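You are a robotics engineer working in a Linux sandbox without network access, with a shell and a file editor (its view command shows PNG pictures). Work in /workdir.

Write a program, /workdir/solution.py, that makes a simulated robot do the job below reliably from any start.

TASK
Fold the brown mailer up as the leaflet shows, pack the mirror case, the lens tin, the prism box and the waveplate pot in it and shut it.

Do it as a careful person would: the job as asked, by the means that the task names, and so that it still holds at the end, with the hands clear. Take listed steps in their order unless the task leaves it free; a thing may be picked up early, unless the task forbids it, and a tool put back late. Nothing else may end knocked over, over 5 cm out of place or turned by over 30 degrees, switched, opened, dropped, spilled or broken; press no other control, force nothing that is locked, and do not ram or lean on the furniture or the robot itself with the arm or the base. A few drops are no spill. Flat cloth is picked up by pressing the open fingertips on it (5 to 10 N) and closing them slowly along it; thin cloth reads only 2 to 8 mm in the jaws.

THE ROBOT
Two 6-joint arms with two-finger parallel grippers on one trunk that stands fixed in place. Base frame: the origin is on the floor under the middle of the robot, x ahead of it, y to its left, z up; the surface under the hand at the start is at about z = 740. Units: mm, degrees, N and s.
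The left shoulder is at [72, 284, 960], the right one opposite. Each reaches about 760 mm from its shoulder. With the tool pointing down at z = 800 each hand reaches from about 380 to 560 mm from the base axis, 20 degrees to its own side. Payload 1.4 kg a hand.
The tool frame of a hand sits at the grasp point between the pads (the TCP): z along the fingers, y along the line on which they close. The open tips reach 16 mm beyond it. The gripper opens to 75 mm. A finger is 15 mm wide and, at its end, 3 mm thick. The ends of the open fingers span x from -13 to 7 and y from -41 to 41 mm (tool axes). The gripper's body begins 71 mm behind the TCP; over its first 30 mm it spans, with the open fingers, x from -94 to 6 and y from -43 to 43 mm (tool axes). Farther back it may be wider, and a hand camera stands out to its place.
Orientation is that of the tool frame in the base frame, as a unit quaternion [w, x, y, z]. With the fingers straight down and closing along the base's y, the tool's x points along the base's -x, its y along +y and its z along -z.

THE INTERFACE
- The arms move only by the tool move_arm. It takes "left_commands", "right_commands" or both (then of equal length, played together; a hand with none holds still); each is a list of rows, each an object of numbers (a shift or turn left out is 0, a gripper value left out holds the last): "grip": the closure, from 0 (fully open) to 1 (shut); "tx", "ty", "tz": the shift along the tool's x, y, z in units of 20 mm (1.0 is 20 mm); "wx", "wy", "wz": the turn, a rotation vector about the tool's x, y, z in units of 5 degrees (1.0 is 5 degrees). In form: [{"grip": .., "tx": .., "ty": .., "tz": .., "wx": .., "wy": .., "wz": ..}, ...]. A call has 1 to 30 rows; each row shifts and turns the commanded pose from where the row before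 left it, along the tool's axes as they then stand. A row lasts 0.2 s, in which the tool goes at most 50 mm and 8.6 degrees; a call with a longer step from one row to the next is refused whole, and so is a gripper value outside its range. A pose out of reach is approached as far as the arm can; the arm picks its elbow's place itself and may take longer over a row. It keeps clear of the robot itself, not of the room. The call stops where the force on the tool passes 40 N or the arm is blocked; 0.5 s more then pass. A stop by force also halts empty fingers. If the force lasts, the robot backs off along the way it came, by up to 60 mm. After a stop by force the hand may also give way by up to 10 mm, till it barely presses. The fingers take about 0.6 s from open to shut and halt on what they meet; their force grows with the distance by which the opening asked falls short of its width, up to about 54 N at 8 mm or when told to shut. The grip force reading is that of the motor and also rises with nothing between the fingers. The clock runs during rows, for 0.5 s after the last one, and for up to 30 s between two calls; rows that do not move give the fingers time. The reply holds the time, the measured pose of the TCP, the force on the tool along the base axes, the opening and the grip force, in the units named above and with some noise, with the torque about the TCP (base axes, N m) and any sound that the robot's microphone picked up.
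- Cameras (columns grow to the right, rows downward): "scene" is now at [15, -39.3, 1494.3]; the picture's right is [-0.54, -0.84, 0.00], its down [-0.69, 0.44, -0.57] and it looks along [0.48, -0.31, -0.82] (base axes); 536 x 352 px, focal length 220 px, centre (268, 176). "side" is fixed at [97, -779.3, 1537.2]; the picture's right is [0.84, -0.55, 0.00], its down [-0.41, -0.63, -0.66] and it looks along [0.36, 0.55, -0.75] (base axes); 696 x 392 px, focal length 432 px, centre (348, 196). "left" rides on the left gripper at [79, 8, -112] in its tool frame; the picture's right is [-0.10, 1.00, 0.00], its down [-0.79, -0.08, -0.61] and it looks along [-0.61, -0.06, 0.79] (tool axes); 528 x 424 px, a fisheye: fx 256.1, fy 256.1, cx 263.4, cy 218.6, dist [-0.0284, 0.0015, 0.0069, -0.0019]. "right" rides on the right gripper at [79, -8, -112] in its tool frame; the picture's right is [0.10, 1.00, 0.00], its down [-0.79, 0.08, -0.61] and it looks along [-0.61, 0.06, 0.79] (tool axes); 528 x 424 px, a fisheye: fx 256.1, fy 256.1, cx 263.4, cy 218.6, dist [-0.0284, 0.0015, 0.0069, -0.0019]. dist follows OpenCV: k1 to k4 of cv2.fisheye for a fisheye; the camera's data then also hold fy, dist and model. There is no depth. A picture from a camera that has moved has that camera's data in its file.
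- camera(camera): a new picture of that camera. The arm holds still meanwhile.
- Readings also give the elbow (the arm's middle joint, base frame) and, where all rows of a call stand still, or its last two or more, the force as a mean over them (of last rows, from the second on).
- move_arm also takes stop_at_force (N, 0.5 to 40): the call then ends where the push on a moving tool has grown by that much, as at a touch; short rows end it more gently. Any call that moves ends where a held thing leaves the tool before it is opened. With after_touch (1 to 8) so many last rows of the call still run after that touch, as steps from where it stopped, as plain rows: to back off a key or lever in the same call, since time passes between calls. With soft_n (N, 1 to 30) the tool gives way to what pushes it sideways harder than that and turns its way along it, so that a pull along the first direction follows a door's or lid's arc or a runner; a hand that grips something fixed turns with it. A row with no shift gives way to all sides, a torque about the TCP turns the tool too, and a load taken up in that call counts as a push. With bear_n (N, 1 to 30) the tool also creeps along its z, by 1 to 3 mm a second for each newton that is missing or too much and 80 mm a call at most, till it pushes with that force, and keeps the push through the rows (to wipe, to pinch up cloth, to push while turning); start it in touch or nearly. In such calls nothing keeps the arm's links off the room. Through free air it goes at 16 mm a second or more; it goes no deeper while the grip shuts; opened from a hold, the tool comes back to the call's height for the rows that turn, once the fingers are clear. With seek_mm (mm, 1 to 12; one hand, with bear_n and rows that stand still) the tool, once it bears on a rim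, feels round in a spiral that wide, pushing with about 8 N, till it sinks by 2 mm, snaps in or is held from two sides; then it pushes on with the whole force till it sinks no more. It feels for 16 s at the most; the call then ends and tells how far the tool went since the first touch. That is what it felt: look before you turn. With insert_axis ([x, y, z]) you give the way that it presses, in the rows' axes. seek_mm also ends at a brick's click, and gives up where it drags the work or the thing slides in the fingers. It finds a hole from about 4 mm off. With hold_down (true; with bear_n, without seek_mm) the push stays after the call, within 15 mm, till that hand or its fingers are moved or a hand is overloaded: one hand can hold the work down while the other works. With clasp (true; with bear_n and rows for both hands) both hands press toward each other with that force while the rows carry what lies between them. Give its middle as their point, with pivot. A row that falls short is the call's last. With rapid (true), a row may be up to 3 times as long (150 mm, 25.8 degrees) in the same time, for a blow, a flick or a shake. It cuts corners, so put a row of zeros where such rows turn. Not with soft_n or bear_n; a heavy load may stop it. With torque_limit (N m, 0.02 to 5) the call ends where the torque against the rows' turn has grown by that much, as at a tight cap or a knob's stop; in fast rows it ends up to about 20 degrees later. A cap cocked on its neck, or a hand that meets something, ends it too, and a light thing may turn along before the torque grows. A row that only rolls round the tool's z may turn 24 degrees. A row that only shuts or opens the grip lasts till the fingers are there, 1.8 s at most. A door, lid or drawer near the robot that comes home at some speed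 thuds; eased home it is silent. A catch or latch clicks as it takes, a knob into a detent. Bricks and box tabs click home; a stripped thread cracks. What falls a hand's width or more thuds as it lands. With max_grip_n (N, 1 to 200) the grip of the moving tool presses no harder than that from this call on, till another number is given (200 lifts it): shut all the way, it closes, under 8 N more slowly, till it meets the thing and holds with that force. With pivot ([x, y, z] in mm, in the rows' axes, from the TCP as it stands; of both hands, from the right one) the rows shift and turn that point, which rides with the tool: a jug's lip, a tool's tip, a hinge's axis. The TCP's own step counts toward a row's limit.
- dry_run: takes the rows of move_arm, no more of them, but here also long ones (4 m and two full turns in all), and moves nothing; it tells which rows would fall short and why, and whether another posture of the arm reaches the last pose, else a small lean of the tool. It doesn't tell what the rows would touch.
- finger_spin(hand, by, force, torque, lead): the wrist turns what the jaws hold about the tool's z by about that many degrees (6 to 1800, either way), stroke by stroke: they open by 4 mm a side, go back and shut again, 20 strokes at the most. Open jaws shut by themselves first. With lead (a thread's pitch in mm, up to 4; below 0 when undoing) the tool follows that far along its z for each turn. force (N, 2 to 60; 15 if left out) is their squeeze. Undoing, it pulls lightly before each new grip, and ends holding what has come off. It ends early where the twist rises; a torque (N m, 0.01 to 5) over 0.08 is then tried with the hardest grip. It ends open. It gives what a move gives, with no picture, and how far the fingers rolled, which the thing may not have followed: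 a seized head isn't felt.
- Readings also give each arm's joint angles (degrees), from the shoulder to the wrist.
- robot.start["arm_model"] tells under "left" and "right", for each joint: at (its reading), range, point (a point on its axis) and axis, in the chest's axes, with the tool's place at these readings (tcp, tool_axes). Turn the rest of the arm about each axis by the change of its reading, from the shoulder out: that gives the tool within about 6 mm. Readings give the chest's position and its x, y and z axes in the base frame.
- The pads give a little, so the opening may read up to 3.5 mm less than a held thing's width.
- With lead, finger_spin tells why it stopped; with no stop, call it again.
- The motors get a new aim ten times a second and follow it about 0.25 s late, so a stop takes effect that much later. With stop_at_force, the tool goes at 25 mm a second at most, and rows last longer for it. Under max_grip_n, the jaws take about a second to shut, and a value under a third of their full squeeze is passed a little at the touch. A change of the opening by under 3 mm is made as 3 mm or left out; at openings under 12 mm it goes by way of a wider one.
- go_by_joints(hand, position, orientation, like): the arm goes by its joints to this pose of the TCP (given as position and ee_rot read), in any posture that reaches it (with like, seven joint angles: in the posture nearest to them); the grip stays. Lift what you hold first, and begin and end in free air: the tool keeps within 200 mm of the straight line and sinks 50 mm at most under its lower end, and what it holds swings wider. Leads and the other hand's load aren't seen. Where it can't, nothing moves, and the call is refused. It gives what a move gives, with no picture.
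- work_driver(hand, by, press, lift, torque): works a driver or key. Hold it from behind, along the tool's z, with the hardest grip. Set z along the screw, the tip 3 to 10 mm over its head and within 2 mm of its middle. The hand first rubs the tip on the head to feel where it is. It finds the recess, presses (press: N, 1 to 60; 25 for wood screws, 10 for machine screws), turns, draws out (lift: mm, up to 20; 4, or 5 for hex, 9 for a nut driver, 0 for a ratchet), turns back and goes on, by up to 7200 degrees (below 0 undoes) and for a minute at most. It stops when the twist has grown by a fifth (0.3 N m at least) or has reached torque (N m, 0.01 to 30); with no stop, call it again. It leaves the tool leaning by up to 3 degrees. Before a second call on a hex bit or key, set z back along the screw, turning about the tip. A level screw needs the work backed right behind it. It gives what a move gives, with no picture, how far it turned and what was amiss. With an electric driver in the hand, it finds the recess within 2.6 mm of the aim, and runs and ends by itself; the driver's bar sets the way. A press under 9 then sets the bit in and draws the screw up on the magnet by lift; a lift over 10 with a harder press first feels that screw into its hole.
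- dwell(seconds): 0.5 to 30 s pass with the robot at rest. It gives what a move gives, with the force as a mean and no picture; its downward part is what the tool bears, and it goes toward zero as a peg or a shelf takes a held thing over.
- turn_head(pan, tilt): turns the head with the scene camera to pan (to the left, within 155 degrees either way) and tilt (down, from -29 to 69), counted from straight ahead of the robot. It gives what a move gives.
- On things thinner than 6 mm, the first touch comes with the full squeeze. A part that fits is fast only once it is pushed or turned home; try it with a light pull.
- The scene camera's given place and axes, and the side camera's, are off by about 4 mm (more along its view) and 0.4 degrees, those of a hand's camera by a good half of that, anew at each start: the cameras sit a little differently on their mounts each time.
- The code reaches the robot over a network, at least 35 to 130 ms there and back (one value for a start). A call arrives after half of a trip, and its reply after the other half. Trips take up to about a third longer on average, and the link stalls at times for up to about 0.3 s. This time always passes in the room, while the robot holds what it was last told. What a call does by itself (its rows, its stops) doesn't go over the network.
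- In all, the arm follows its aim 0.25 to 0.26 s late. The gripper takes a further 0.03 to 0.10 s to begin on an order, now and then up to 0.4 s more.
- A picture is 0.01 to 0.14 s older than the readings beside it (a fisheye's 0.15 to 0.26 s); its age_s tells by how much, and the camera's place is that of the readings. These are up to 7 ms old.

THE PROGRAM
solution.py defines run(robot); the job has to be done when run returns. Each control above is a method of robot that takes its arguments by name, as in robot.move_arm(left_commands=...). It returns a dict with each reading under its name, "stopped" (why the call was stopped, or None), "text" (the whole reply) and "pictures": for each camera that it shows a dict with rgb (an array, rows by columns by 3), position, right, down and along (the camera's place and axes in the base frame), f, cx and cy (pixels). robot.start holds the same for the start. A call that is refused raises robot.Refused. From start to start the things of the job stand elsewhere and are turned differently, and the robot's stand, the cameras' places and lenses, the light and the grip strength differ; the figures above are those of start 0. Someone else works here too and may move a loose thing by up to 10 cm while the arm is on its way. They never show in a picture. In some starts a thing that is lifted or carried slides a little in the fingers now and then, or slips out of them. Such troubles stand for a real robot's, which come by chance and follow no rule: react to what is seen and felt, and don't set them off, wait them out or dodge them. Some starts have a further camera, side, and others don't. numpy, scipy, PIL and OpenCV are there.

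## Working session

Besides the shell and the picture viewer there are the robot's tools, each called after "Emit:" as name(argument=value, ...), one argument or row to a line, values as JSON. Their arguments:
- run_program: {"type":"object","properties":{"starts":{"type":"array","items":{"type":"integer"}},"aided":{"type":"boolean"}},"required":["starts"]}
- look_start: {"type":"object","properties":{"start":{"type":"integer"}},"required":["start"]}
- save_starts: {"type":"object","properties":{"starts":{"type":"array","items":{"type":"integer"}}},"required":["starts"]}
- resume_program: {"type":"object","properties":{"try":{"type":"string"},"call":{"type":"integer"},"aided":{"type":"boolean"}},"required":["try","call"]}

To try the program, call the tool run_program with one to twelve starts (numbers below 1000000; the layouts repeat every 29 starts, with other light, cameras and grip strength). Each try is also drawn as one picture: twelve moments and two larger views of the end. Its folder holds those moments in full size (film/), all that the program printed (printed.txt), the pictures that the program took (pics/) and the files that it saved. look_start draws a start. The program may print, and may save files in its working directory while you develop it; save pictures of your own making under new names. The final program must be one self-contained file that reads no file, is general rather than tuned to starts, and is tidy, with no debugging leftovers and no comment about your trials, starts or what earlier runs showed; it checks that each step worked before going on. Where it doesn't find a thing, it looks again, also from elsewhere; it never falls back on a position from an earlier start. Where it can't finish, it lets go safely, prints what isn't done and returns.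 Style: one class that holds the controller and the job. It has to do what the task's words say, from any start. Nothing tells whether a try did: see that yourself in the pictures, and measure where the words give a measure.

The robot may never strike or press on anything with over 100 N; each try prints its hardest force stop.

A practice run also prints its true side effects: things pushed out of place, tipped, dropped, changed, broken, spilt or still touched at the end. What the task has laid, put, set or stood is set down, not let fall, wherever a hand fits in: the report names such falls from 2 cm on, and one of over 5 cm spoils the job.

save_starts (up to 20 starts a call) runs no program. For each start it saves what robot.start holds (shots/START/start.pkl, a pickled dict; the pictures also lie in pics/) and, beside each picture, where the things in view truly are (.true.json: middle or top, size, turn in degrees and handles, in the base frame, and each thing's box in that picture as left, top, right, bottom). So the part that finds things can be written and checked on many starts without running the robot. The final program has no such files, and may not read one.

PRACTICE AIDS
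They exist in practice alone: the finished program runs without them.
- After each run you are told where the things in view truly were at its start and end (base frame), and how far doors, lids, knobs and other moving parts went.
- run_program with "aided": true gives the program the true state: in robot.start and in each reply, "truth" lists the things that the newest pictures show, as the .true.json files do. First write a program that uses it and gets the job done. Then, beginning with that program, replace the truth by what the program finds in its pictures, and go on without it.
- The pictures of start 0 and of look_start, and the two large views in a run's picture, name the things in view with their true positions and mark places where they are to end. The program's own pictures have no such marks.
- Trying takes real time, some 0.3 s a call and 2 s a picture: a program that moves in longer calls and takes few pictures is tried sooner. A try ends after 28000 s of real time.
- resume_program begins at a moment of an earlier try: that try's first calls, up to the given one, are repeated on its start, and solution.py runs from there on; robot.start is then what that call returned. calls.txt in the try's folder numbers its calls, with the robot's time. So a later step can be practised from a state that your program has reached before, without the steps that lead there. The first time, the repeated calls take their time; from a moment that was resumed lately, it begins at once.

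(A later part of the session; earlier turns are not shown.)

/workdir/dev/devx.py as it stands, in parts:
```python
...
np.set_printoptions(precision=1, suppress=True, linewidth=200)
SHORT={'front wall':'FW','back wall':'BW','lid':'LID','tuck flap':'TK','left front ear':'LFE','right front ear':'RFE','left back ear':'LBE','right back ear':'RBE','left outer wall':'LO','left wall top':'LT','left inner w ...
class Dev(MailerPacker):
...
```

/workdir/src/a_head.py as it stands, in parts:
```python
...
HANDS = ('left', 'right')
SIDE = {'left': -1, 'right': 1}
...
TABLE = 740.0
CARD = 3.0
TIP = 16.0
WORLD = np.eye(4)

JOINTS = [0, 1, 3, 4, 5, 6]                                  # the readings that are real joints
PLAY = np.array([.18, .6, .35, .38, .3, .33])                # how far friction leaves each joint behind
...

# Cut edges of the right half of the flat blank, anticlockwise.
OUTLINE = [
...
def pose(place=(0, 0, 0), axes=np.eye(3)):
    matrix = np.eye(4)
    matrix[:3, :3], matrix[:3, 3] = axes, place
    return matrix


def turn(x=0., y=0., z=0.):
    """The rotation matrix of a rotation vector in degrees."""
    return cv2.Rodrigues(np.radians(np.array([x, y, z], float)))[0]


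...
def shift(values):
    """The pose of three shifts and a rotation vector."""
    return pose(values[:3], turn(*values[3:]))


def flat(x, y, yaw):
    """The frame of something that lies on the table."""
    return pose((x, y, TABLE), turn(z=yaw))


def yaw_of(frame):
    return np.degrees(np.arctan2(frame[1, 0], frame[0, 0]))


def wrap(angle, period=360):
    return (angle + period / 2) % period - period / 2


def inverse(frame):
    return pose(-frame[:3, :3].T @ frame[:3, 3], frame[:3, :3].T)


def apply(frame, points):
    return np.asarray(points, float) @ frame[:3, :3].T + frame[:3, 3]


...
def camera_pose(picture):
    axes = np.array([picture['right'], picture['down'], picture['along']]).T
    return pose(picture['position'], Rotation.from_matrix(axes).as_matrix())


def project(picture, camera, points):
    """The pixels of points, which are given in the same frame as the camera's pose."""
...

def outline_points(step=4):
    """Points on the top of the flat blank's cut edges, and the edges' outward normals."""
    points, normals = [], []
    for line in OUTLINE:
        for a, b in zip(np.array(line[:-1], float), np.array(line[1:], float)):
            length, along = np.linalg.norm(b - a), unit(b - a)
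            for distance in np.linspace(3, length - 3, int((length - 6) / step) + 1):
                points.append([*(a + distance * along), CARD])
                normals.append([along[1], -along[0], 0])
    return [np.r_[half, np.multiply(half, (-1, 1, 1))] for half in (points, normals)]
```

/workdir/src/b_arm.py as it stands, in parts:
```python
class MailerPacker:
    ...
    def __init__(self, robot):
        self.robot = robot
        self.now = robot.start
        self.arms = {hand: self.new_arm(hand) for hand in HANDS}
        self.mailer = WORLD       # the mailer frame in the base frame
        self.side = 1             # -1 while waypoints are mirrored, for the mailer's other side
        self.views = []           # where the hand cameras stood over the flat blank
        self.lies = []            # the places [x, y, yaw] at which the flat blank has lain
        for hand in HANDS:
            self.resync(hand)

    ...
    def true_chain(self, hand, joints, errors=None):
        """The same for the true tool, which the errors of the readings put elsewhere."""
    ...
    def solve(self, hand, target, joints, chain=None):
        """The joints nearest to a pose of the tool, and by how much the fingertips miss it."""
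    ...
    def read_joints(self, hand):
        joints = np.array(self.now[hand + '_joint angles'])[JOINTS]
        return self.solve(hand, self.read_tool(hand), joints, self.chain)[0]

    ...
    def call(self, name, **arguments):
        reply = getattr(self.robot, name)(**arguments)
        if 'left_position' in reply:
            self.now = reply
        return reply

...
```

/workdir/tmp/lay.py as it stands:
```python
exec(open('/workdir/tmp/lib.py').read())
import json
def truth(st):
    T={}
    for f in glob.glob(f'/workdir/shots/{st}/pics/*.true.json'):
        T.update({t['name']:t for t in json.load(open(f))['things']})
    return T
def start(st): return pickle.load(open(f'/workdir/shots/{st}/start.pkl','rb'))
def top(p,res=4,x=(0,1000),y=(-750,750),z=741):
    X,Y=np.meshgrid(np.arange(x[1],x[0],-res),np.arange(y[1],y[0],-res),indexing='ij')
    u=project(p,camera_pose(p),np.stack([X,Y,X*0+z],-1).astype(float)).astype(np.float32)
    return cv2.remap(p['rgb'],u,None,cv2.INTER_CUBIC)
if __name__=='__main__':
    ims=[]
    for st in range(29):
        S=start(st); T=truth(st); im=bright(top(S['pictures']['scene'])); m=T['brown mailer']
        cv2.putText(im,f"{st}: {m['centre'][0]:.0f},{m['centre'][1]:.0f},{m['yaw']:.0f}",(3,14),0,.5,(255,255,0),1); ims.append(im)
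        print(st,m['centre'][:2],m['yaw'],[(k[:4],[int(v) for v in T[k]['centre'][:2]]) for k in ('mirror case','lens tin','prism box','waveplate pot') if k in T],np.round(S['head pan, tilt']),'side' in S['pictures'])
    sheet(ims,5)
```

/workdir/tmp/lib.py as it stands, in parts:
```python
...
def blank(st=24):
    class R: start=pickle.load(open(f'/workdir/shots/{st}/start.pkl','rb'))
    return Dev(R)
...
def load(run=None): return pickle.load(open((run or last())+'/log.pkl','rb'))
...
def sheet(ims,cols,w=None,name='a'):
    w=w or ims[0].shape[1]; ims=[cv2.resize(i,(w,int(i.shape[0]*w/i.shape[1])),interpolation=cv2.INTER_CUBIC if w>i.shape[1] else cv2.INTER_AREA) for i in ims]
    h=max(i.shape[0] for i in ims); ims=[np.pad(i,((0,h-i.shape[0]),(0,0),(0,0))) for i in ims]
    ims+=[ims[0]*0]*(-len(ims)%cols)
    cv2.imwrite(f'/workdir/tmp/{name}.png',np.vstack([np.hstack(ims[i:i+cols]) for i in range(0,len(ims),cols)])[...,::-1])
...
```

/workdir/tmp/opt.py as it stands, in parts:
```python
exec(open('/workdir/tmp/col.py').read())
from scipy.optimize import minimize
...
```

View /workdir/tmp/a.png

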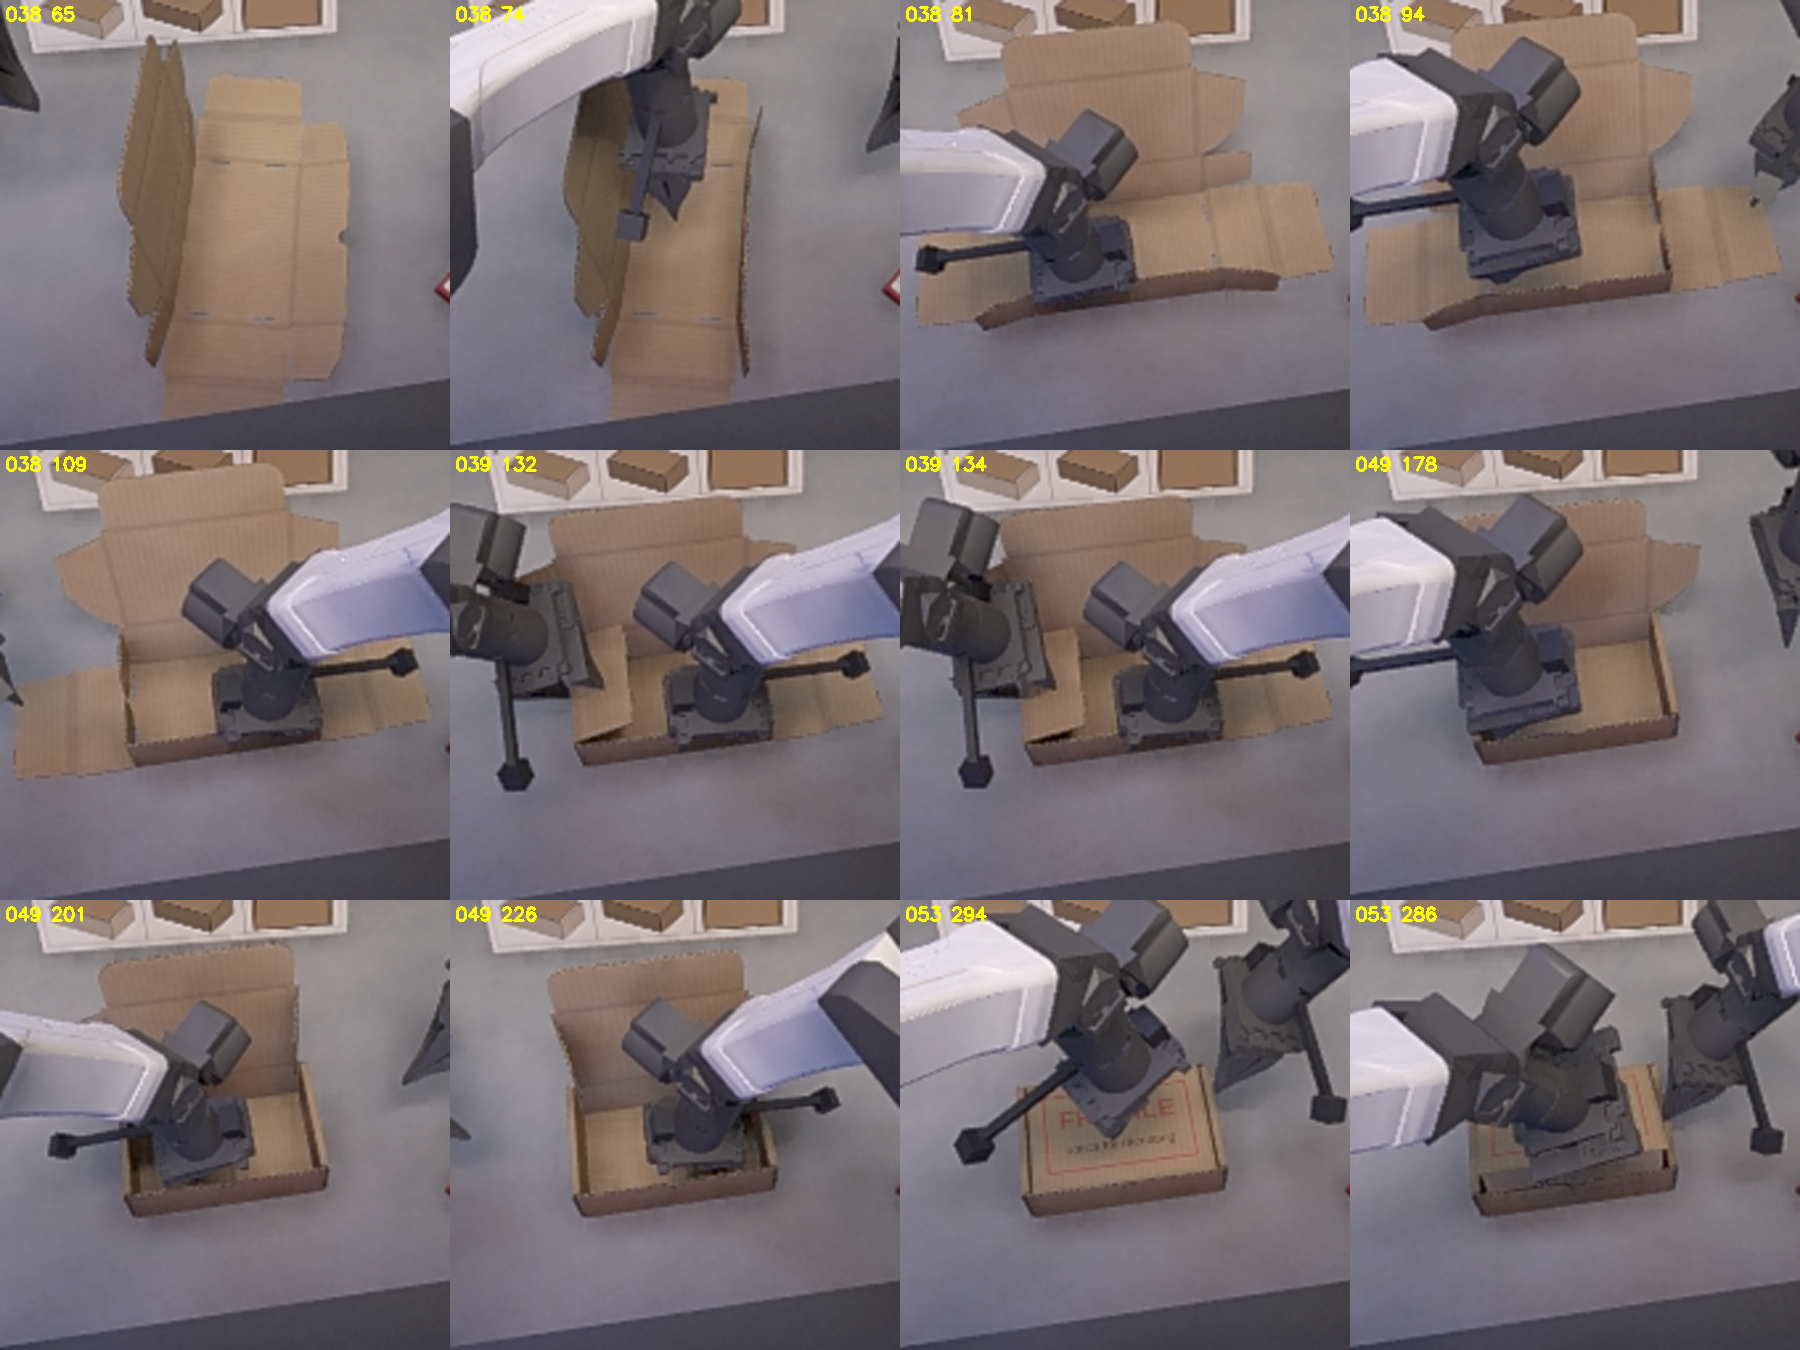

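```bash
cd /workdir && python3 - <<'EOF'
p='src/a_head.py'; s=open(p).read()
s=s.replace('''# Cut edges of the right half''','''# The mailer's panels: the panel each hangs on, a point of the crease, the crease's axis and the corners.
PANELS = {
    'floor': (None, None, None, [(-108.2, -66.4), (108.2, -66.4), (108.2, 66.4), (-108.2, 66.4)]),
    'front wall': ('floor', (0, -66.4), (-1, 0), [(-104.8, -129), (104.8, -129), (104.8, -66.4), (-104.8, -66.4)]),
    'back wall': ('floor', (0, 66.4), (1, 0), [(-104.8, 66.4), (104.8, 66.4), (104.8, 129), (-104.8, 129)]),
    'lid': ('back wall', (0, 129), (1, 0), [(-96.6, 129), (96.6, 129), (96.6, 258.6), (-96.6, 258.6)]),
    'tuck flap': ('lid', (0, 258.6), (1, 0), [(-92.3, 258.6), (92.3, 258.6), (91.8, 302), (87, 311), (77, 315.6),
                                              (-77, 315.6), (-87, 311), (-91.8, 302)]),
}
SIDE_PANELS = {
    'front ear': ('front wall', [(104.8, -69.5), (104.8, -127.2), (142, -124.8), (167, -111.3), (167, -69.5)]),
    'back ear': ('back wall', [(104.8, 69.5), (104.8, 127.2), (142, 124.8), (167, 111.3), (167, 69.5)]),
    'outer wall': ('floor', [(108.2, -68), (108.2, 68), (171.2, 68), (171.2, -68)]),
    'wall top': ('outer wall', [(171.2, -63.6), (171.2, 63.6), (178, 63.6), (178, -63.6)]),
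    'inner wall': ('wall top', [(178, -63.4), (178, 63.4), (238.8, 60.7), (238.8, -60.7)]),
    'wing': ('lid', [(96.6, 131), (96.6, 252.5), (150.7, 233.5), (150.7, 186.7), (134.8, 158.5), (117, 139.3)]),
}
PANELS.update({f'{hand} {name}': (parent if parent in PANELS else f'{hand} {parent}', (side * corners[0][0], 0),
                                  (0, -side), np.multiply(corners, (side, 1)))
               for hand, side in SIDE.items() for name, (parent, corners) in SIDE_PANELS.items()})
MIDDLE = (0, 60, 0)       # the middle of the flat blank

# The things: length, width, whether round, colour against the table's, and the size of the white label.
THINGS = {
    'prism box': (58, 40, False, (1.05, .3, .25), (48, 31)),
    'waveplate pot': (42, 42, True, (1.45, 1.45, 1.45), (28, 28)),
    'mirror case': (52, 52, False, (.3, .55, 1.1), (41, 41)),
    'lens tin': (48, 48, True, (1.05, 1.05, 1.15), (33, 33)),
}
HEIGHT = 18.

# Cut edges of the right half''')
s=s.replace('''def outline_points''','''def top_view(picture, camera, low, size, step, level=TABLE):
    """The picture laid onto a level plane, in square pixels from a low corner on: columns along x, rows along y."""
    x, y = np.meshgrid(*[start + step * np.arange(int(length / step)) for start, length in zip(low, size)])
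    pixels = project(picture, camera, np.stack([x, y, np.full(x.shape, level)], -1))
    image = cv2.remap(picture['rgb'].astype(np.float32), np.clip(pixels, -9, 9999).astype(np.float32), None, cv2.INTER_CUBIC)
    return np.maximum(image, 0) + 4


def cast(camera, points, level=TABLE):
    """Where a camera sees these points against a level plane."""
    eye = camera[:3, 3]
    return eye[:2] + (points[..., :2] - eye[:2]) * (eye[2] - level) / (eye[2] - points[..., 2:])


def fill(image, corners, value=1):
    """Paints the convex hull of corners given in pixels."""
    cv2.fillConvexPoly(image, cv2.convexHull(np.round(np.multiply(corners, 16)).astype(np.int32)), value, shift=4)


def blur(image, sigma):
    return cv2.GaussianBlur(image.astype(np.float32), (0, 0), sigma)


def grow(mask, radius):
    return cv2.distanceTransform((~mask).astype(np.uint8), cv2.DIST_L2, 5) <= radius


def panel_corners(angles):
    """The corners of both faces of each panel, in the mailer frame, with the creases at these angles."""
    frames, corners = {None: WORLD}, {}
    for name, (parent, crease, axis, outline) in PANELS.items():
        frames[name] = frames[parent]
        if angles.get(name):
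            axes, point = turn(*np.multiply(axis, angles[name])), np.array([*crease, CARD / 2])
            frames[name] = frames[parent] @ pose(point - axes @ point, axes)
        corners[name] = apply(frames[name], [(x, y, z) for x, y in outline for z in (0, CARD)])
    return corners


def outline_points''')
open(p,'w').write(s)
EOF
cat > src/d_see.py <<'EOF'

    # ------------------------------------------------------------------ the scene camera

    def glance(self):
        """A picture from the scene camera, with the camera's true pose."""
        picture = self.call('camera', camera='scene')['pictures']['scene']
        return picture, camera_pose(picture) @ shift(self.eye_error)

    def hidden(self, camera, low, shape, step):
        """The part of a top view of the table that the arms hide."""
        mask = np.zeros(shape, np.uint8)
        for hand in HANDS:
            tool, points, _ = self.true_chain(hand, self.read_joints(hand))
            half = self.now[hand + '_width'] / 2
            gripper = apply(tool, [(-44, 0, -200), (-44, 0, -90), (84, 0, -116), (0, 0, -120), (-30, -half - 15, -55),
                                   (-30, half + 15, -55), (0, -half, 5), (0, half, 5)])
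            links = [(points[1], points[2], 55), (points[2], points[3], 55), (points[3], points[4], 60),
                     (points[4], points[5], 60), (points[5], gripper[0], 60), (gripper[0], gripper[1], 62),
                     (gripper[2], gripper[3], 24), (gripper[4], gripper[5], 42), (gripper[4], gripper[6], 24),
                     (gripper[5], gripper[7], 24)]
            for first, second, radius in links:
                for point in np.linspace(first, second, 8):
                    scale = (camera[2, 3] - TABLE) / (camera[2, 3] - point[2])
                    middle = ((cast(camera, point) - low) / step).round().astype(int)
                    cv2.circle(mask, middle.tolist(), int(radius * scale / step), 1, -1)
        return mask > 0

    def card_view(self, picture, camera, low, size, step):
        """A top view of how much each spot looks like brown card, and where it shows either card or table."""
        image = top_view(picture, camera, low, size, step)
        light = image.mean(-1)
        seen = (light > 12) & ~self.hidden(camera, low, light.shape, step)
        warmth = (image[..., 0] - image[..., 2]) / (image[..., 0] + image[..., 2])
        lit = seen & (light > .6 * np.percentile(light[seen], 70))
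        rough = warmth - np.percentile(warmth[lit], 30)
        table = lit & ~grow(blur(rough, 4 / step) > .1, 12 / step) & (rough > -.1)
        local = [blur(values * table, 50 / step) / (blur(table, 50 / step) + 1e-6) for values in (warmth, light)]
        warmth -= local[0]
        card = np.clip(warmth / np.median(warmth[lit & (warmth > .1)]), 0, 1)
        dark = blur(light, 3 / step) < .5 * local[1]
        return card, seen & ~grow(dark & ~grow(card > .6, 8 / step), 8 / step)

    @staticmethod
    def silhouette(camera, frame, angles, low, shape, step):
        """The mailer as the camera sees it against the table, in a top view."""
        mask = np.zeros((shape[0] * 3, shape[1] * 3), np.uint8)
        for corners in panel_corners(angles).values():
            fill(mask, (cast(camera, apply(frame, corners)) - low) / step * 3 + 1, 255)
        return cv2.resize(mask, shape[::-1], interpolation=cv2.INTER_AREA) / np.float32(255)

    def search_mailer(self, picture, camera, yaws):
        """Finds the mailer's place roughly, anywhere on the table, at one of these yaws."""
        low, step = np.array([-200., -900.]), 6.
        card, seen = self.card_view(picture, camera, low, (1300, 1800), step)
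        evidence, best = ((2 * card - 1) * seen).astype(np.float32), []
        for yaw in yaws:
            middle = apply(self.mailer, MIDDLE)[:2]
            frame = flat(*middle, yaw) @ pose(np.negative(MIDDLE))
            template = self.silhouette(camera, frame, self.angles, middle - 390, (130, 130), step)
            _, score, _, corner = cv2.minMaxLoc(cv2.matchTemplate(evidence, template, cv2.TM_CCORR))
            best.append((score, yaw, *(frame[:2, 3] + low + np.multiply(corner, step) + 390 - middle)))
        _, yaw, x, y = max(best)
        self.mailer = flat(x, y, yaw)

    def fit_mailer(self, picture, camera, spreads):
        """Fits the mailer's silhouette. spreads names what may change: creases, 'place' or the 'camera'.

        Takes the result over if it covers the card that is seen, and tells whether it does.
        """
        step, low = 2., self.mailer[:2, 3] + 40 * self.mailer[:2, 1] - 380
        card, seen = self.card_view(picture, camera, low, (760, 760), step)
        creases = [name for name in spreads if name in PANELS]
        spread = np.r_[np.full(3, spreads.get('place', 0.)), np.multiply((4, 4, 6, .4, .4, .4), spreads.get('camera', 0.)),
                       [spreads[name] for name in creases]]
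        nudges = np.r_[1, 1, .4, 1, 1, 3, .08, .08, .3, np.full(len(creases), 1.5)]
        free = np.flatnonzero(spread)

        def state(values):
            angles = {name: self.angles.get(name, 0) + value for name, value in zip(creases, values[9:])}
            return self.mailer @ shift([*values[:2], 0, 0, 0, values[2]]), {**self.angles, **angles}

        def drawn(values):
            frame, angles = state(values)
            return self.silhouette(camera, inverse(camera @ shift(values[3:9]) @ inverse(camera)) @ frame, angles,
                                   low, card.shape, step)

        values = np.zeros(len(spread))
        for sigma in (8, 8, 5, 5, 3, 3, 2, 1.5, 1, 1):
            model = drawn(values)
            miss = blur((card - blur(model, 1)) * seen, sigma)
            slopes = np.array([blur((drawn(values + nudges * (np.arange(len(values)) == i)) - model) * seen,
                                    np.hypot(sigma, 1)) / nudges[i] for i in free])
            near = np.abs(slopes).sum(0) > 1e-3
            slopes, weight = slopes[:, near], 1 / (1 + (blur(np.abs(miss), 1.5)[near] / (.3 if sigma > 2 else .15)) ** 4)
            prior = 1 / spread[free] ** 2
            values[free] += np.linalg.solve((slopes * weight) @ slopes.T + np.diag(prior),
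                                            (slopes * weight) @ miss[near] - prior * values[free])
        model = drawn(values) > .5
        rim = grow(model, 5) & grow(~model, 5) & seen
        self.fitness = (np.mean((model == (card > .5))[rim]), rim.sum())
        if self.fitness[0] < .8:
            return False
        self.mailer, self.angles = state(values)
        self.eye_error = self.eye_error + values[3:9]
        return True
EOF
python3 - <<'EOF'
p='/workdir/src/b_arm.py'; s=open(p).read()
s=s.replace("        self.side = 1  ","        self.angles = {}          # how far the mailer's creases are folded\n        self.eye_error = np.zeros(6)   # how the scene camera sits off its given pose\n        self.side = 1  ")
open(p,'w').write(s)
p='/workdir/tmp/col.py'; s=open(p).read()
EOF
cat > tmp/t.py <<'EOF'
exec(open('/workdir/tmp/lay.py').read().split("if __name__")[0])
import time
ims=[]
for st in range(29):
    s=blank(st); T=truth(st)['brown mailer']; p=s.now['pictures']['scene']; cam=camera_pose(p); t=time.time()
    s.mailer=flat(420,-60,0); s.search_mailer(p,cam,range(0,360,4)); a=np.r_[s.mailer[:2,3],yaw_of(s.mailer)]; t1=time.time()
    ok=s.fit_mailer(p,cam,{'place':20}); b=np.r_[s.mailer[:2,3],yaw_of(s.mailer)]; g=np.r_[T['centre'][:2],T['yaw']]
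    print(st,T['foot_top_z'][0],wrap(a-g),wrap(b-g),ok,round(s.fitness[0],3),s.fitness[1],round(t1-t,1),round(time.time()-t1,1))
    if st%3==0 or not ok:
        low=s.mailer[:2,3]-380; card,seen=s.card_view(p,cam,low,(760,760),2.); m=s.silhouette(cam,s.mailer,{},low,card.shape,2.)
        ims.append((np.dstack([card,m*.5,~seen*.5])*255).astype(np.uint8))
sheet(ims[:12],4)
EOF
python3 tmp/t.py
```

```text
0 740.0 [-0.3 -3.3 -1. ] [-0.1 -0.3  0. ] True 0.934 4714 0.2 0.2
1 740.0 [-0.3  1.5 -0. ] [0.1 1.2 0. ] True 0.877 7275 0.2 0.2
2 740.0 [ 3.8  0.5 -1. ] [ 1.2 -3.  -0.1] True 0.868 7543 0.2 0.2
3 740.0 [2.9 2.5 0. ] [-0.6  3.3 -0.3] True 0.958 4059 0.2 0.2
4 740.0 [-3.6  5.5 -1. ] [-2.5  7.4 -0.2] True 0.914 7646 0.2 0.2
5 740.0 [11.3 -4.1 -1. ] [ 9.1 -0.5 -0. ] True 0.878 4911 0.3 0.2
6 740.0 [ 4.8 -4.   0. ] [ 7.4 -3.3  0. ] True 0.876 3518 0.2 0.1
7 740.0 [-2.7  3.3 -1. ] [-1.9  0.3  0.7] True 0.92 5398 0.2 0.2
8 740.0 [ 3.  9. -3.] [-2.9  2.2  0.1] True 0.809 6022 0.2 0.2
9 740.0 [-6.1  3.6  1. ] [-5.   4.4  0.2] True 0.857 6908 0.2 0.1
10 740.0 [6.7 5.8 0. ] [ 4.1  3.3 -0.2] True 0.92 5476 0.2 0.2
11 740.0 [ 6.6 13.5  2. ] [8.4 9.4 0.7] True 0.942 5625 0.3 0.2
12 740.0 [-0.1  4.5  0. ] [-1.2  2.   0.3] True 0.924 6864 0.2 0.2
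13 740.0 [9.9 3.5 2. ] [13.9  4.4  0.4] True 0.929 5281 0.2 0.2
14 740.0 [ 3.   4.9 -1. ] [2.7 0.  0.1] True 0.945 6058 0.2 0.2
15 740.0 [ 4.8 -1.  -2. ] [ 2.8 -2.3 -0.3] True 0.863 5403 0.2 0.2
16 740.0 [ 7.6 -3.9  1. ] [ 4.7 -2.1  0.5] True 0.956 5650 0.2 0.2
17 740.0 [-3.2 11.5 -2. ] [-5.2  9.6 -0.4] True 0.914 4248 0.2 0.2
18 740.0 [ 8.3 -3.8  0. ] [ 6.7 -3.9 -0.1] True 0.889 7197 0.3 0.1
19 740.0 [2.4 8.  1. ] [1.7 9.  0.8] True 0.954 5825 0.2 0.1
20 740.0 [0.7 1.1 2. ] [2.1 3.  0.5] True 0.922 5762 0.2 0.2
21 740.0 [12.9 -4.5  0. ] [12.1 -1.3 -0.7] True 0.907 3602 0.2 0.1
22 740.0 [ 4.4 11.5 -1. ] [1.9 9.2 0.4] True 0.895 6382 0.2 0.2
23 740.0 [ 1.8 -0.9  1. ] [ 1.4  1.  -0.6] True 0.944 7370 0.2 0.2
24 740.0 [ 4.9 12.6 -1. ] [4.2 9.5 0.2] True 0.933 4579 0.3 0.2
25 740.0 [16.4  2.5  1. ] [13.4  4.9  0.3] True 0.894 8113 0.2 0.2
26 740.0 [6. 8. 2.] [6.2 3.4 0.7] True 0.933 5640 0.2 0.2
27 740.0 [ 2.4  2.  -1. ] [3.5 2.4 0.1] True 0.91 4675 0.2 0.2
28 740.0 [ 2.2 -6.1 -1. ] [ 0.1 -3.   0.1] True 0.934 6031 0.2 0.2
```

View /workdir/tmp/a.png

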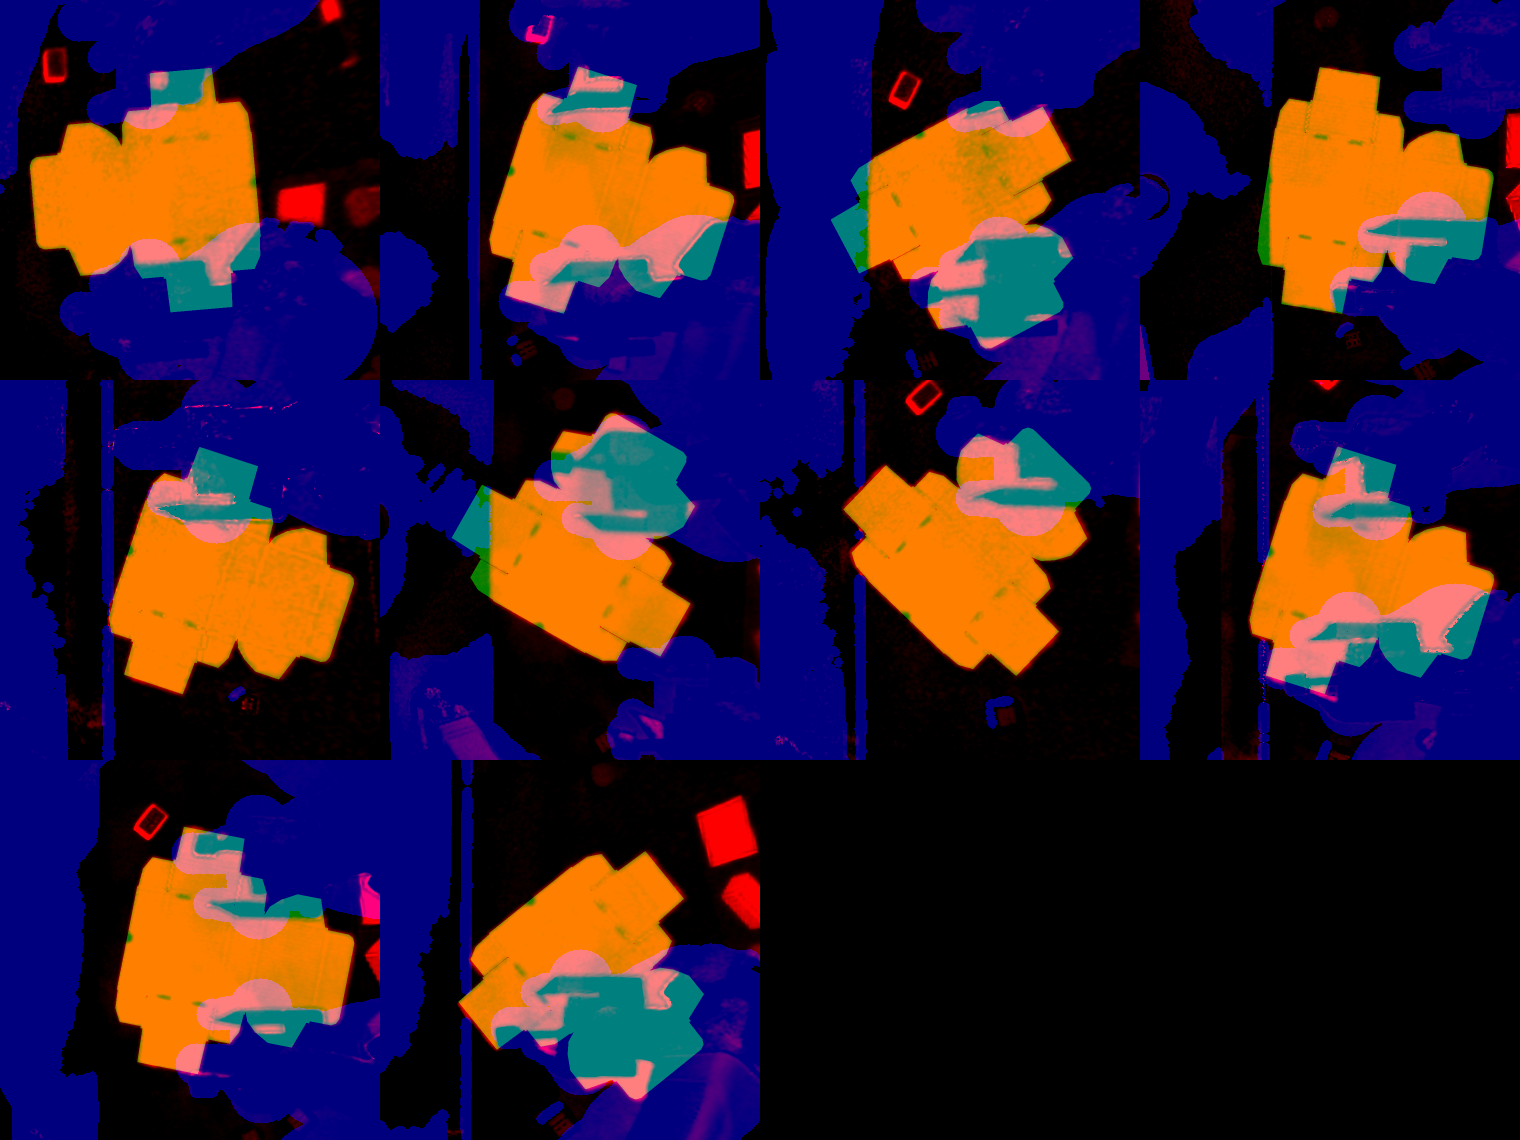

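```bash
cd /workdir && python3 - <<'EOF'
p='src/d_see.py'; s=open(p).read()
s=s.replace('''        """The part of a top view of the table that the arms hide."""
        mask = np.zeros(shape, np.uint8)
''','''        """The part of a top view of the table that the robot hides."""
        mask = np.zeros(shape, np.uint8)
        mask[:, :max(0, int((cast(camera, np.array(PLATE))[0] - low[0]) / step))] = 1
''')
open(p,'w').write(s)
p='src/a_head.py'; s=open(p).read()
s=s.replace("WORLD = np.eye(4)\n","WORLD = np.eye(4)\nPLATE = (165, 0, 890)     # just ahead of the front edge of the plate that the arms stand on\n")
open(p,'w').write(s)
EOF
cat > tmp/loc.py <<'EOF'
exec(open('/workdir/tmp/lay.py').read().split("if __name__")[0])
LONG={v:k.replace('lid wing','wing') for k,v in SHORT.items()}; SH={v:k for k,v in LONG.items()}
def tang(T): return {k.replace('lid wing','wing'):T['brown mailer '+k]['now'] for k in SHORT if 'brown mailer '+k in T}
def overlay(s,p,cam):
    low=s.mailer[:2,3]-300; card,seen=s.card_view(p,cam,low,(700,600),2.); m=s.silhouette(cam,s.mailer,s.angles,low,card.shape,2.)
    return (np.dstack([card,m*.5,~seen*.5])*255).astype(np.uint8)
EOF
cat > tmp/t.py <<'EOF'
exec(open('/workdir/tmp/loc.py').read())
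s=blank(24); T=truth(24)['brown mailer']; p=s.now['pictures']['scene']; s.mailer=flat(*T['centre'][:2],T['yaw'])
for _ in range(2): s.fit_mailer(p,camera_pose(p)@shift(s.eye_error),{'camera':1}); print(s.eye_error,s.fitness)
rng=np.random.default_rng(0); ims=[]
for r in ('038','039','049','053'):
    L=load(glob.glob(f'runs/{r}*')[0]); P=[e for e in L if e['name']=='camera' and 'scene' in e['reply']['pictures']]
    P={'038':P[:5],'039':P[-2:-1],'049':P[:1]+P[9:10]+P[-2:],'053':P[-1:]+P[-4:-3]}[r]
    for e in P:
        p=e['reply']['pictures']['scene']; s.now=e['now']; cam=camera_pose(p)@shift(s.eye_error)
        for h in HANDS: s.arms[h].errors=e['errors'][h]
        m=e['T']['brown mailer']; g=np.r_[m['centre'][:2],m['yaw']]; A=tang(e['T'])
        sp={'place':8,**{k:10 for k in ('front wall','back wall','lid','tuck flap','left wing','right wing','left outer wall','right outer wall','left front ear','right front ear','left back ear','right back ear')}}
        if A.get('left outer wall',0)>80 and A.get('right outer wall',0)>80: sp={k:v for k,v in sp.items() if 'wall' not in k and 'ear' not in k}
        s.mailer=flat(*g+rng.normal(0,1,3)*(5,5,2)); s.angles={k:v+(rng.normal(0,5) if k in sp else 0) for k,v in A.items()}
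        ok=s.fit_mailer(p,cam,sp); b=np.r_[s.mailer[:2,3],yaw_of(s.mailer)]
        print(r,e['call'],wrap(b-g),ok,round(s.fitness[0],2),s.fitness[1],' '.join(f'{SH[k]}={A[k]:.0f}{s.angles[k]-A[k]:+.0f}' for k in sp if k in A))
        ims.append(overlay(s,p,cam))
sheet(ims,4)
EOF
python3 tmp/t.py
```

```text
[ 0.4 12.8  5.3  0.6  0.6  0.1] (np.float64(0.9499147485080989), np.int64(4692))
[-2.6 23.   8.5  1.3  0.8  0.3] (np.float64(0.9346205314471421), np.int64(5231))
038 65 [-4.8  3.7  0.1] True 0.94 7716 FW=17-1 BW=86+3 LID=0-3 TK=-0+1 LW=0+2 RW=0-3 LO=0-12 RO=0+4 LFE=0+13 RFE=0+7 LBE=-9+1 RBE=-9+1
038 74 [-3.1  6.6  0. ] True 0.9 4612 FW=86-3 BW=85+12 LID=0-15 TK=-0+2 LW=0-1 RW=0+1 LO=0-6 RO=0+4 LFE=-10-1 RFE=-10+2 LBE=-9-3 RBE=-9+0
038 81 [ 1.1 -0.5  0.9] True 0.81 7950 FW=89-2 BW=79+23 LID=0-32 TK=-0-6 LW=0-11 RW=0-13 LO=0+2 RO=0-3 LFE=-10+2 RFE=-10-4 LBE=-9+7 RBE=-9-6
038 94 [ 1.1 -2.   0.5] True 0.84 6843 FW=87+8 BW=75+25 LID=0-30 TK=-0-14 LW=0-6 RW=-0-22 LO=0+2 RO=0-6 LFE=-10+1 RFE=91+3 LBE=-9-6 RBE=89+9
038 109 [ 2.  -1.5  0.5] True 0.83 7351 FW=89-3 BW=75+23 LID=0-35 TK=-0+5 LW=-0-15 RW=-0-3 LO=0-0 RO=0-6 LFE=90+7 RFE=91+3 LBE=88-9 RBE=89+0
039 132 [-6.6 -3.3  1.9] False 0.77 3674 FW=88+0 BW=86+10 LID=1+1 TK=-0-3 LW=2-4 RW=-0+8 LO=90+3 RO=1+6 LFE=90-2 RFE=90-5 LBE=90-6 RBE=89+3
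049 178 [1.8 1.5 1.5] True 0.86 4161 LID=0+10 TK=-0-20 LW=1+5 RW=-0-2
049 201 [1.3 1.4 0.4] True 0.87 5033 LID=-7+18 TK=-0-47 LW=1-1 RW=103-5
049 226 [ 0.8 -0.2 -0. ] True 0.91 4931 LID=-8+20 TK=-0-50 LW=103+6 RW=103-3
049 230 [ 1.1 -0.5 -0.3] True 0.81 4116 LID=0+16 TK=-0-41 LW=103+4 RW=103+4
053 294 [1.3 2.2 0.8] True 0.93 2319 LID=91+4 TK=88+0 LW=103-7 RW=103-1
053 286 [ 2.2 -3.5  0.5] True 0.91 2020 LID=74-3 TK=100-5 LW=103-5 RW=103+1
```

View /workdir/tmp/a.png

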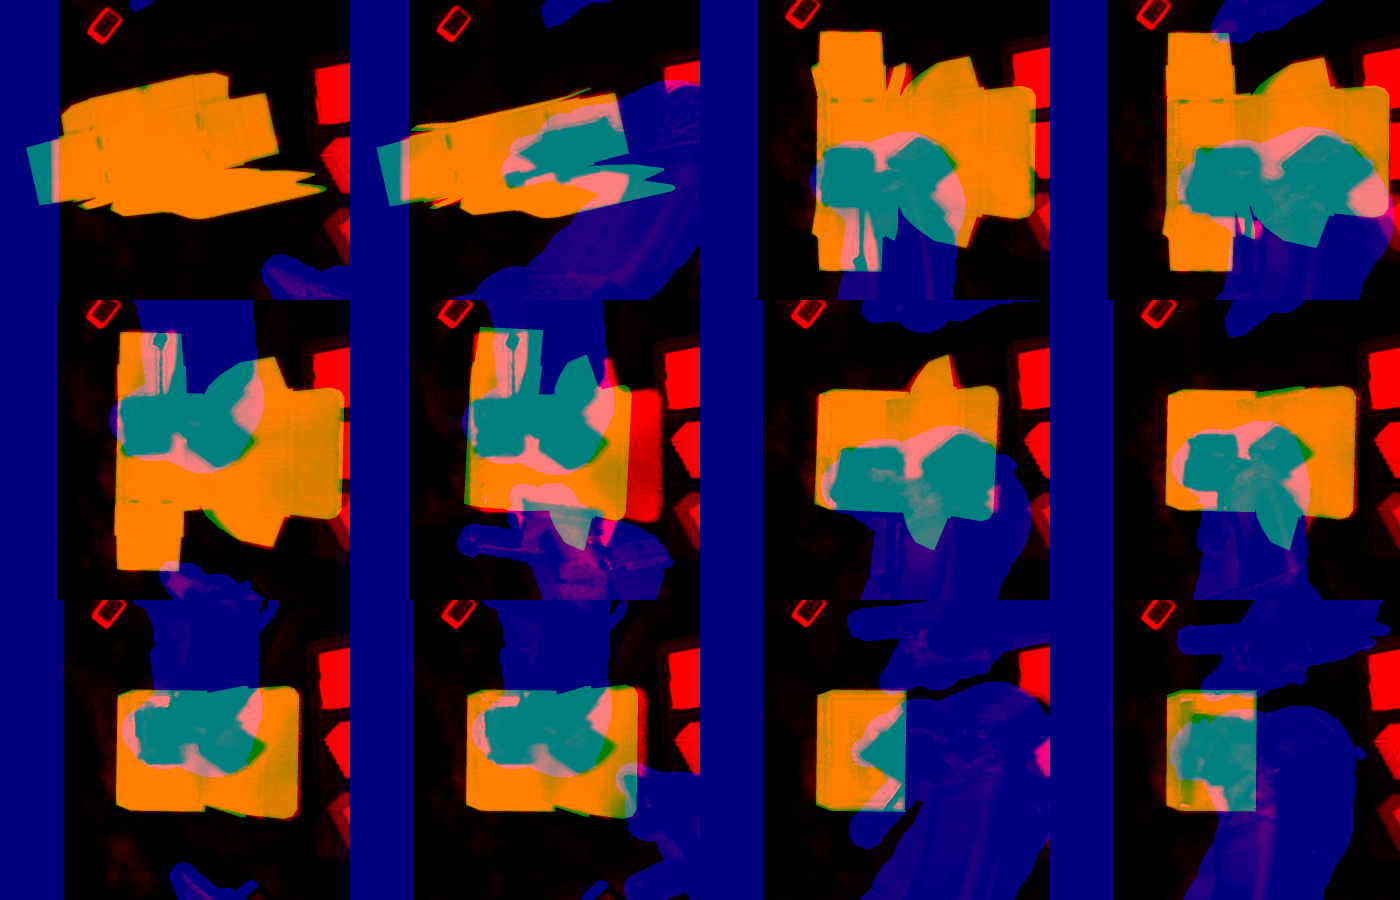

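```bash
cd /workdir && python3 - <<'EOF'
p='src/d_see.py'; s=open(p).read()
i=s.index("        values = np.zeros(len(spread))"); j=s.index("        model = drawn(values) > .5")
s=s[:i]+'''        def missed(values, sigma):
            model = drawn(values)
            edge = np.hypot(*np.gradient(blur(model, 1), step))
            return model, edge, blur((card - blur(model, 1) - values[-1] * edge) * seen, sigma)

        def cost(values, miss, limit):
            return limit ** 2 * np.arctan((miss / limit) ** 2).sum() + ((values[free] / spread[free]) ** 2).sum()

        values = np.zeros(len(spread))
        for sigma, limit in [(8, 1), (8, 1), (5, .5), (5, .5), (3, .3), (2, .3), (1.5, .2), (1, .2), (1, .2)]:
            model, edge, miss = missed(values, sigma)
            changes = [(drawn(values + nudges * (np.arange(len(values)) == i)) - model) / nudges[i] for i in free[:-1]]
            slopes = np.array([blur(blur(change, 1) * seen, sigma) for change in changes] + [blur(edge * seen, sigma)])
            slopes, prior = slopes.reshape(len(free), -1), 1 / spread[free] ** 2
            weighted = slopes / (1 + (miss.ravel() / limit) ** 4)
            stride = np.zeros(len(values))
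            stride[free] = np.linalg.solve(weighted @ slopes.T + np.diag(prior), weighted @ miss.ravel() - prior * values[free])
            values = min((values + share * stride for share in (0, .3, 1, 1.8)),
                         key=lambda tried: cost(tried, missed(tried, sigma)[2], limit))
        self.bias = values[-1]
'''+s[j:]
s=s.replace("[spreads[name] for name in creases]]","[spreads[name] for name in creases], 1]").replace("np.full(len(creases), 1.5)]","[.4 if name in ('back wall', 'lid') else 1.5 for name in creases], 0]")
open(p,'w').write(s)
EOF
sed -i 's/for _ in range(2): s.fit_mailer/for _ in range(1): s.fit_mailer/; s/round(s.fitness\[0\],2),s.fitness\[1\]/round(s.fitness[0],2),round(s.bias,1)/; s/rng.normal(0,5) if/rng.normal(0,2.5) if/; s/{k:10 for/{k:5 for/' tmp/t.py; time python3 tmp/t.py
```

```text
[3.3 4.7 3.1 0.1 0.4 0.1] (np.float64(0.9557099435518889), np.int64(4606))
038 65 [0.3 0.7 0.5] True 0.94 -0.5 FW=17-2 BW=86+1 LID=0-1 TK=-0+1 LW=0+1 RW=0-1 LO=0+1 RO=0+1 LFE=0+3 RFE=0-0 LBE=-9-0 RBE=-9+0
038 74 [1.  1.5 0.6] True 0.94 -0.4 FW=86-1 BW=85+1 LID=0-1 TK=-0-0 LW=0+1 RW=0+1 LO=0-2 RO=0+1 LFE=-10-1 RFE=-10+2 LBE=-9+2 RBE=-9+0
038 81 [ 0.7 -1.6  1. ] True 0.81 -0.3 FW=89+2 BW=79+4 LID=0-9 TK=-0-10 LW=0+7 RW=0+4 LO=0+4 RO=0-1 LFE=-10+3 RFE=-10-2 LBE=-9+4 RBE=-9-1
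038 94 [ 2.4  0.5 -0.3] True 0.81 0.4 FW=87+5 BW=75-1 LID=0-5 TK=-0-8 LW=0-3 RW=-0+7 LO=0-1 RO=0-2 LFE=-10-1 RFE=91+2 LBE=-9-3 RBE=89+3
038 109 [ 2.6 -3.6  0.7] True 0.83 0.2 FW=89-1 BW=75+1 LID=0-4 TK=-0-10 LW=-0+1 RW=-0+14 LO=0+2 RO=0-5 LFE=90+3 RFE=91+2 LBE=88-3 RBE=89+0
039 132 [ 6.2 -2.4  0. ] True 0.81 1.1 FW=88-0 BW=86+21 LID=1-28 TK=-0+5 LW=2-2 RW=-0+10 LO=90-2 RO=1-7 LFE=90-1 RFE=90-3 LBE=90-3 RBE=89+2
049 178 [2.3 0.2 1.3] True 0.9 0.6 LID=0+3 TK=-0-2 LW=1+3 RW=-0+4
049 201 [ 1.3 -0.7  0.6] True 0.91 -0.2 LID=-7+8 TK=-0-4 LW=1+7 RW=103-1
049 226 [ 1.5 -1.2  0.1] True 0.92 -0.1 LID=-8+7 TK=-0+4 LW=103+1 RW=103-2
049 230 [ 1.8 -0.6  0. ] True 0.93 -0.6 LID=0+1 TK=-0+2 LW=103+4 RW=103+2
053 294 [ 1.7 -0.7  0.9] True 0.95 -0.8 LID=91+2 TK=88+0 LW=103-4 RW=103-0
053 286 [ 2.  -1.9  0.7] True 0.91 -1.0 LID=74-1 TK=100-3 LW=103-3 RW=103+1
real	0m8.607s
user	0m15.366s
sys	0m0.252s
```

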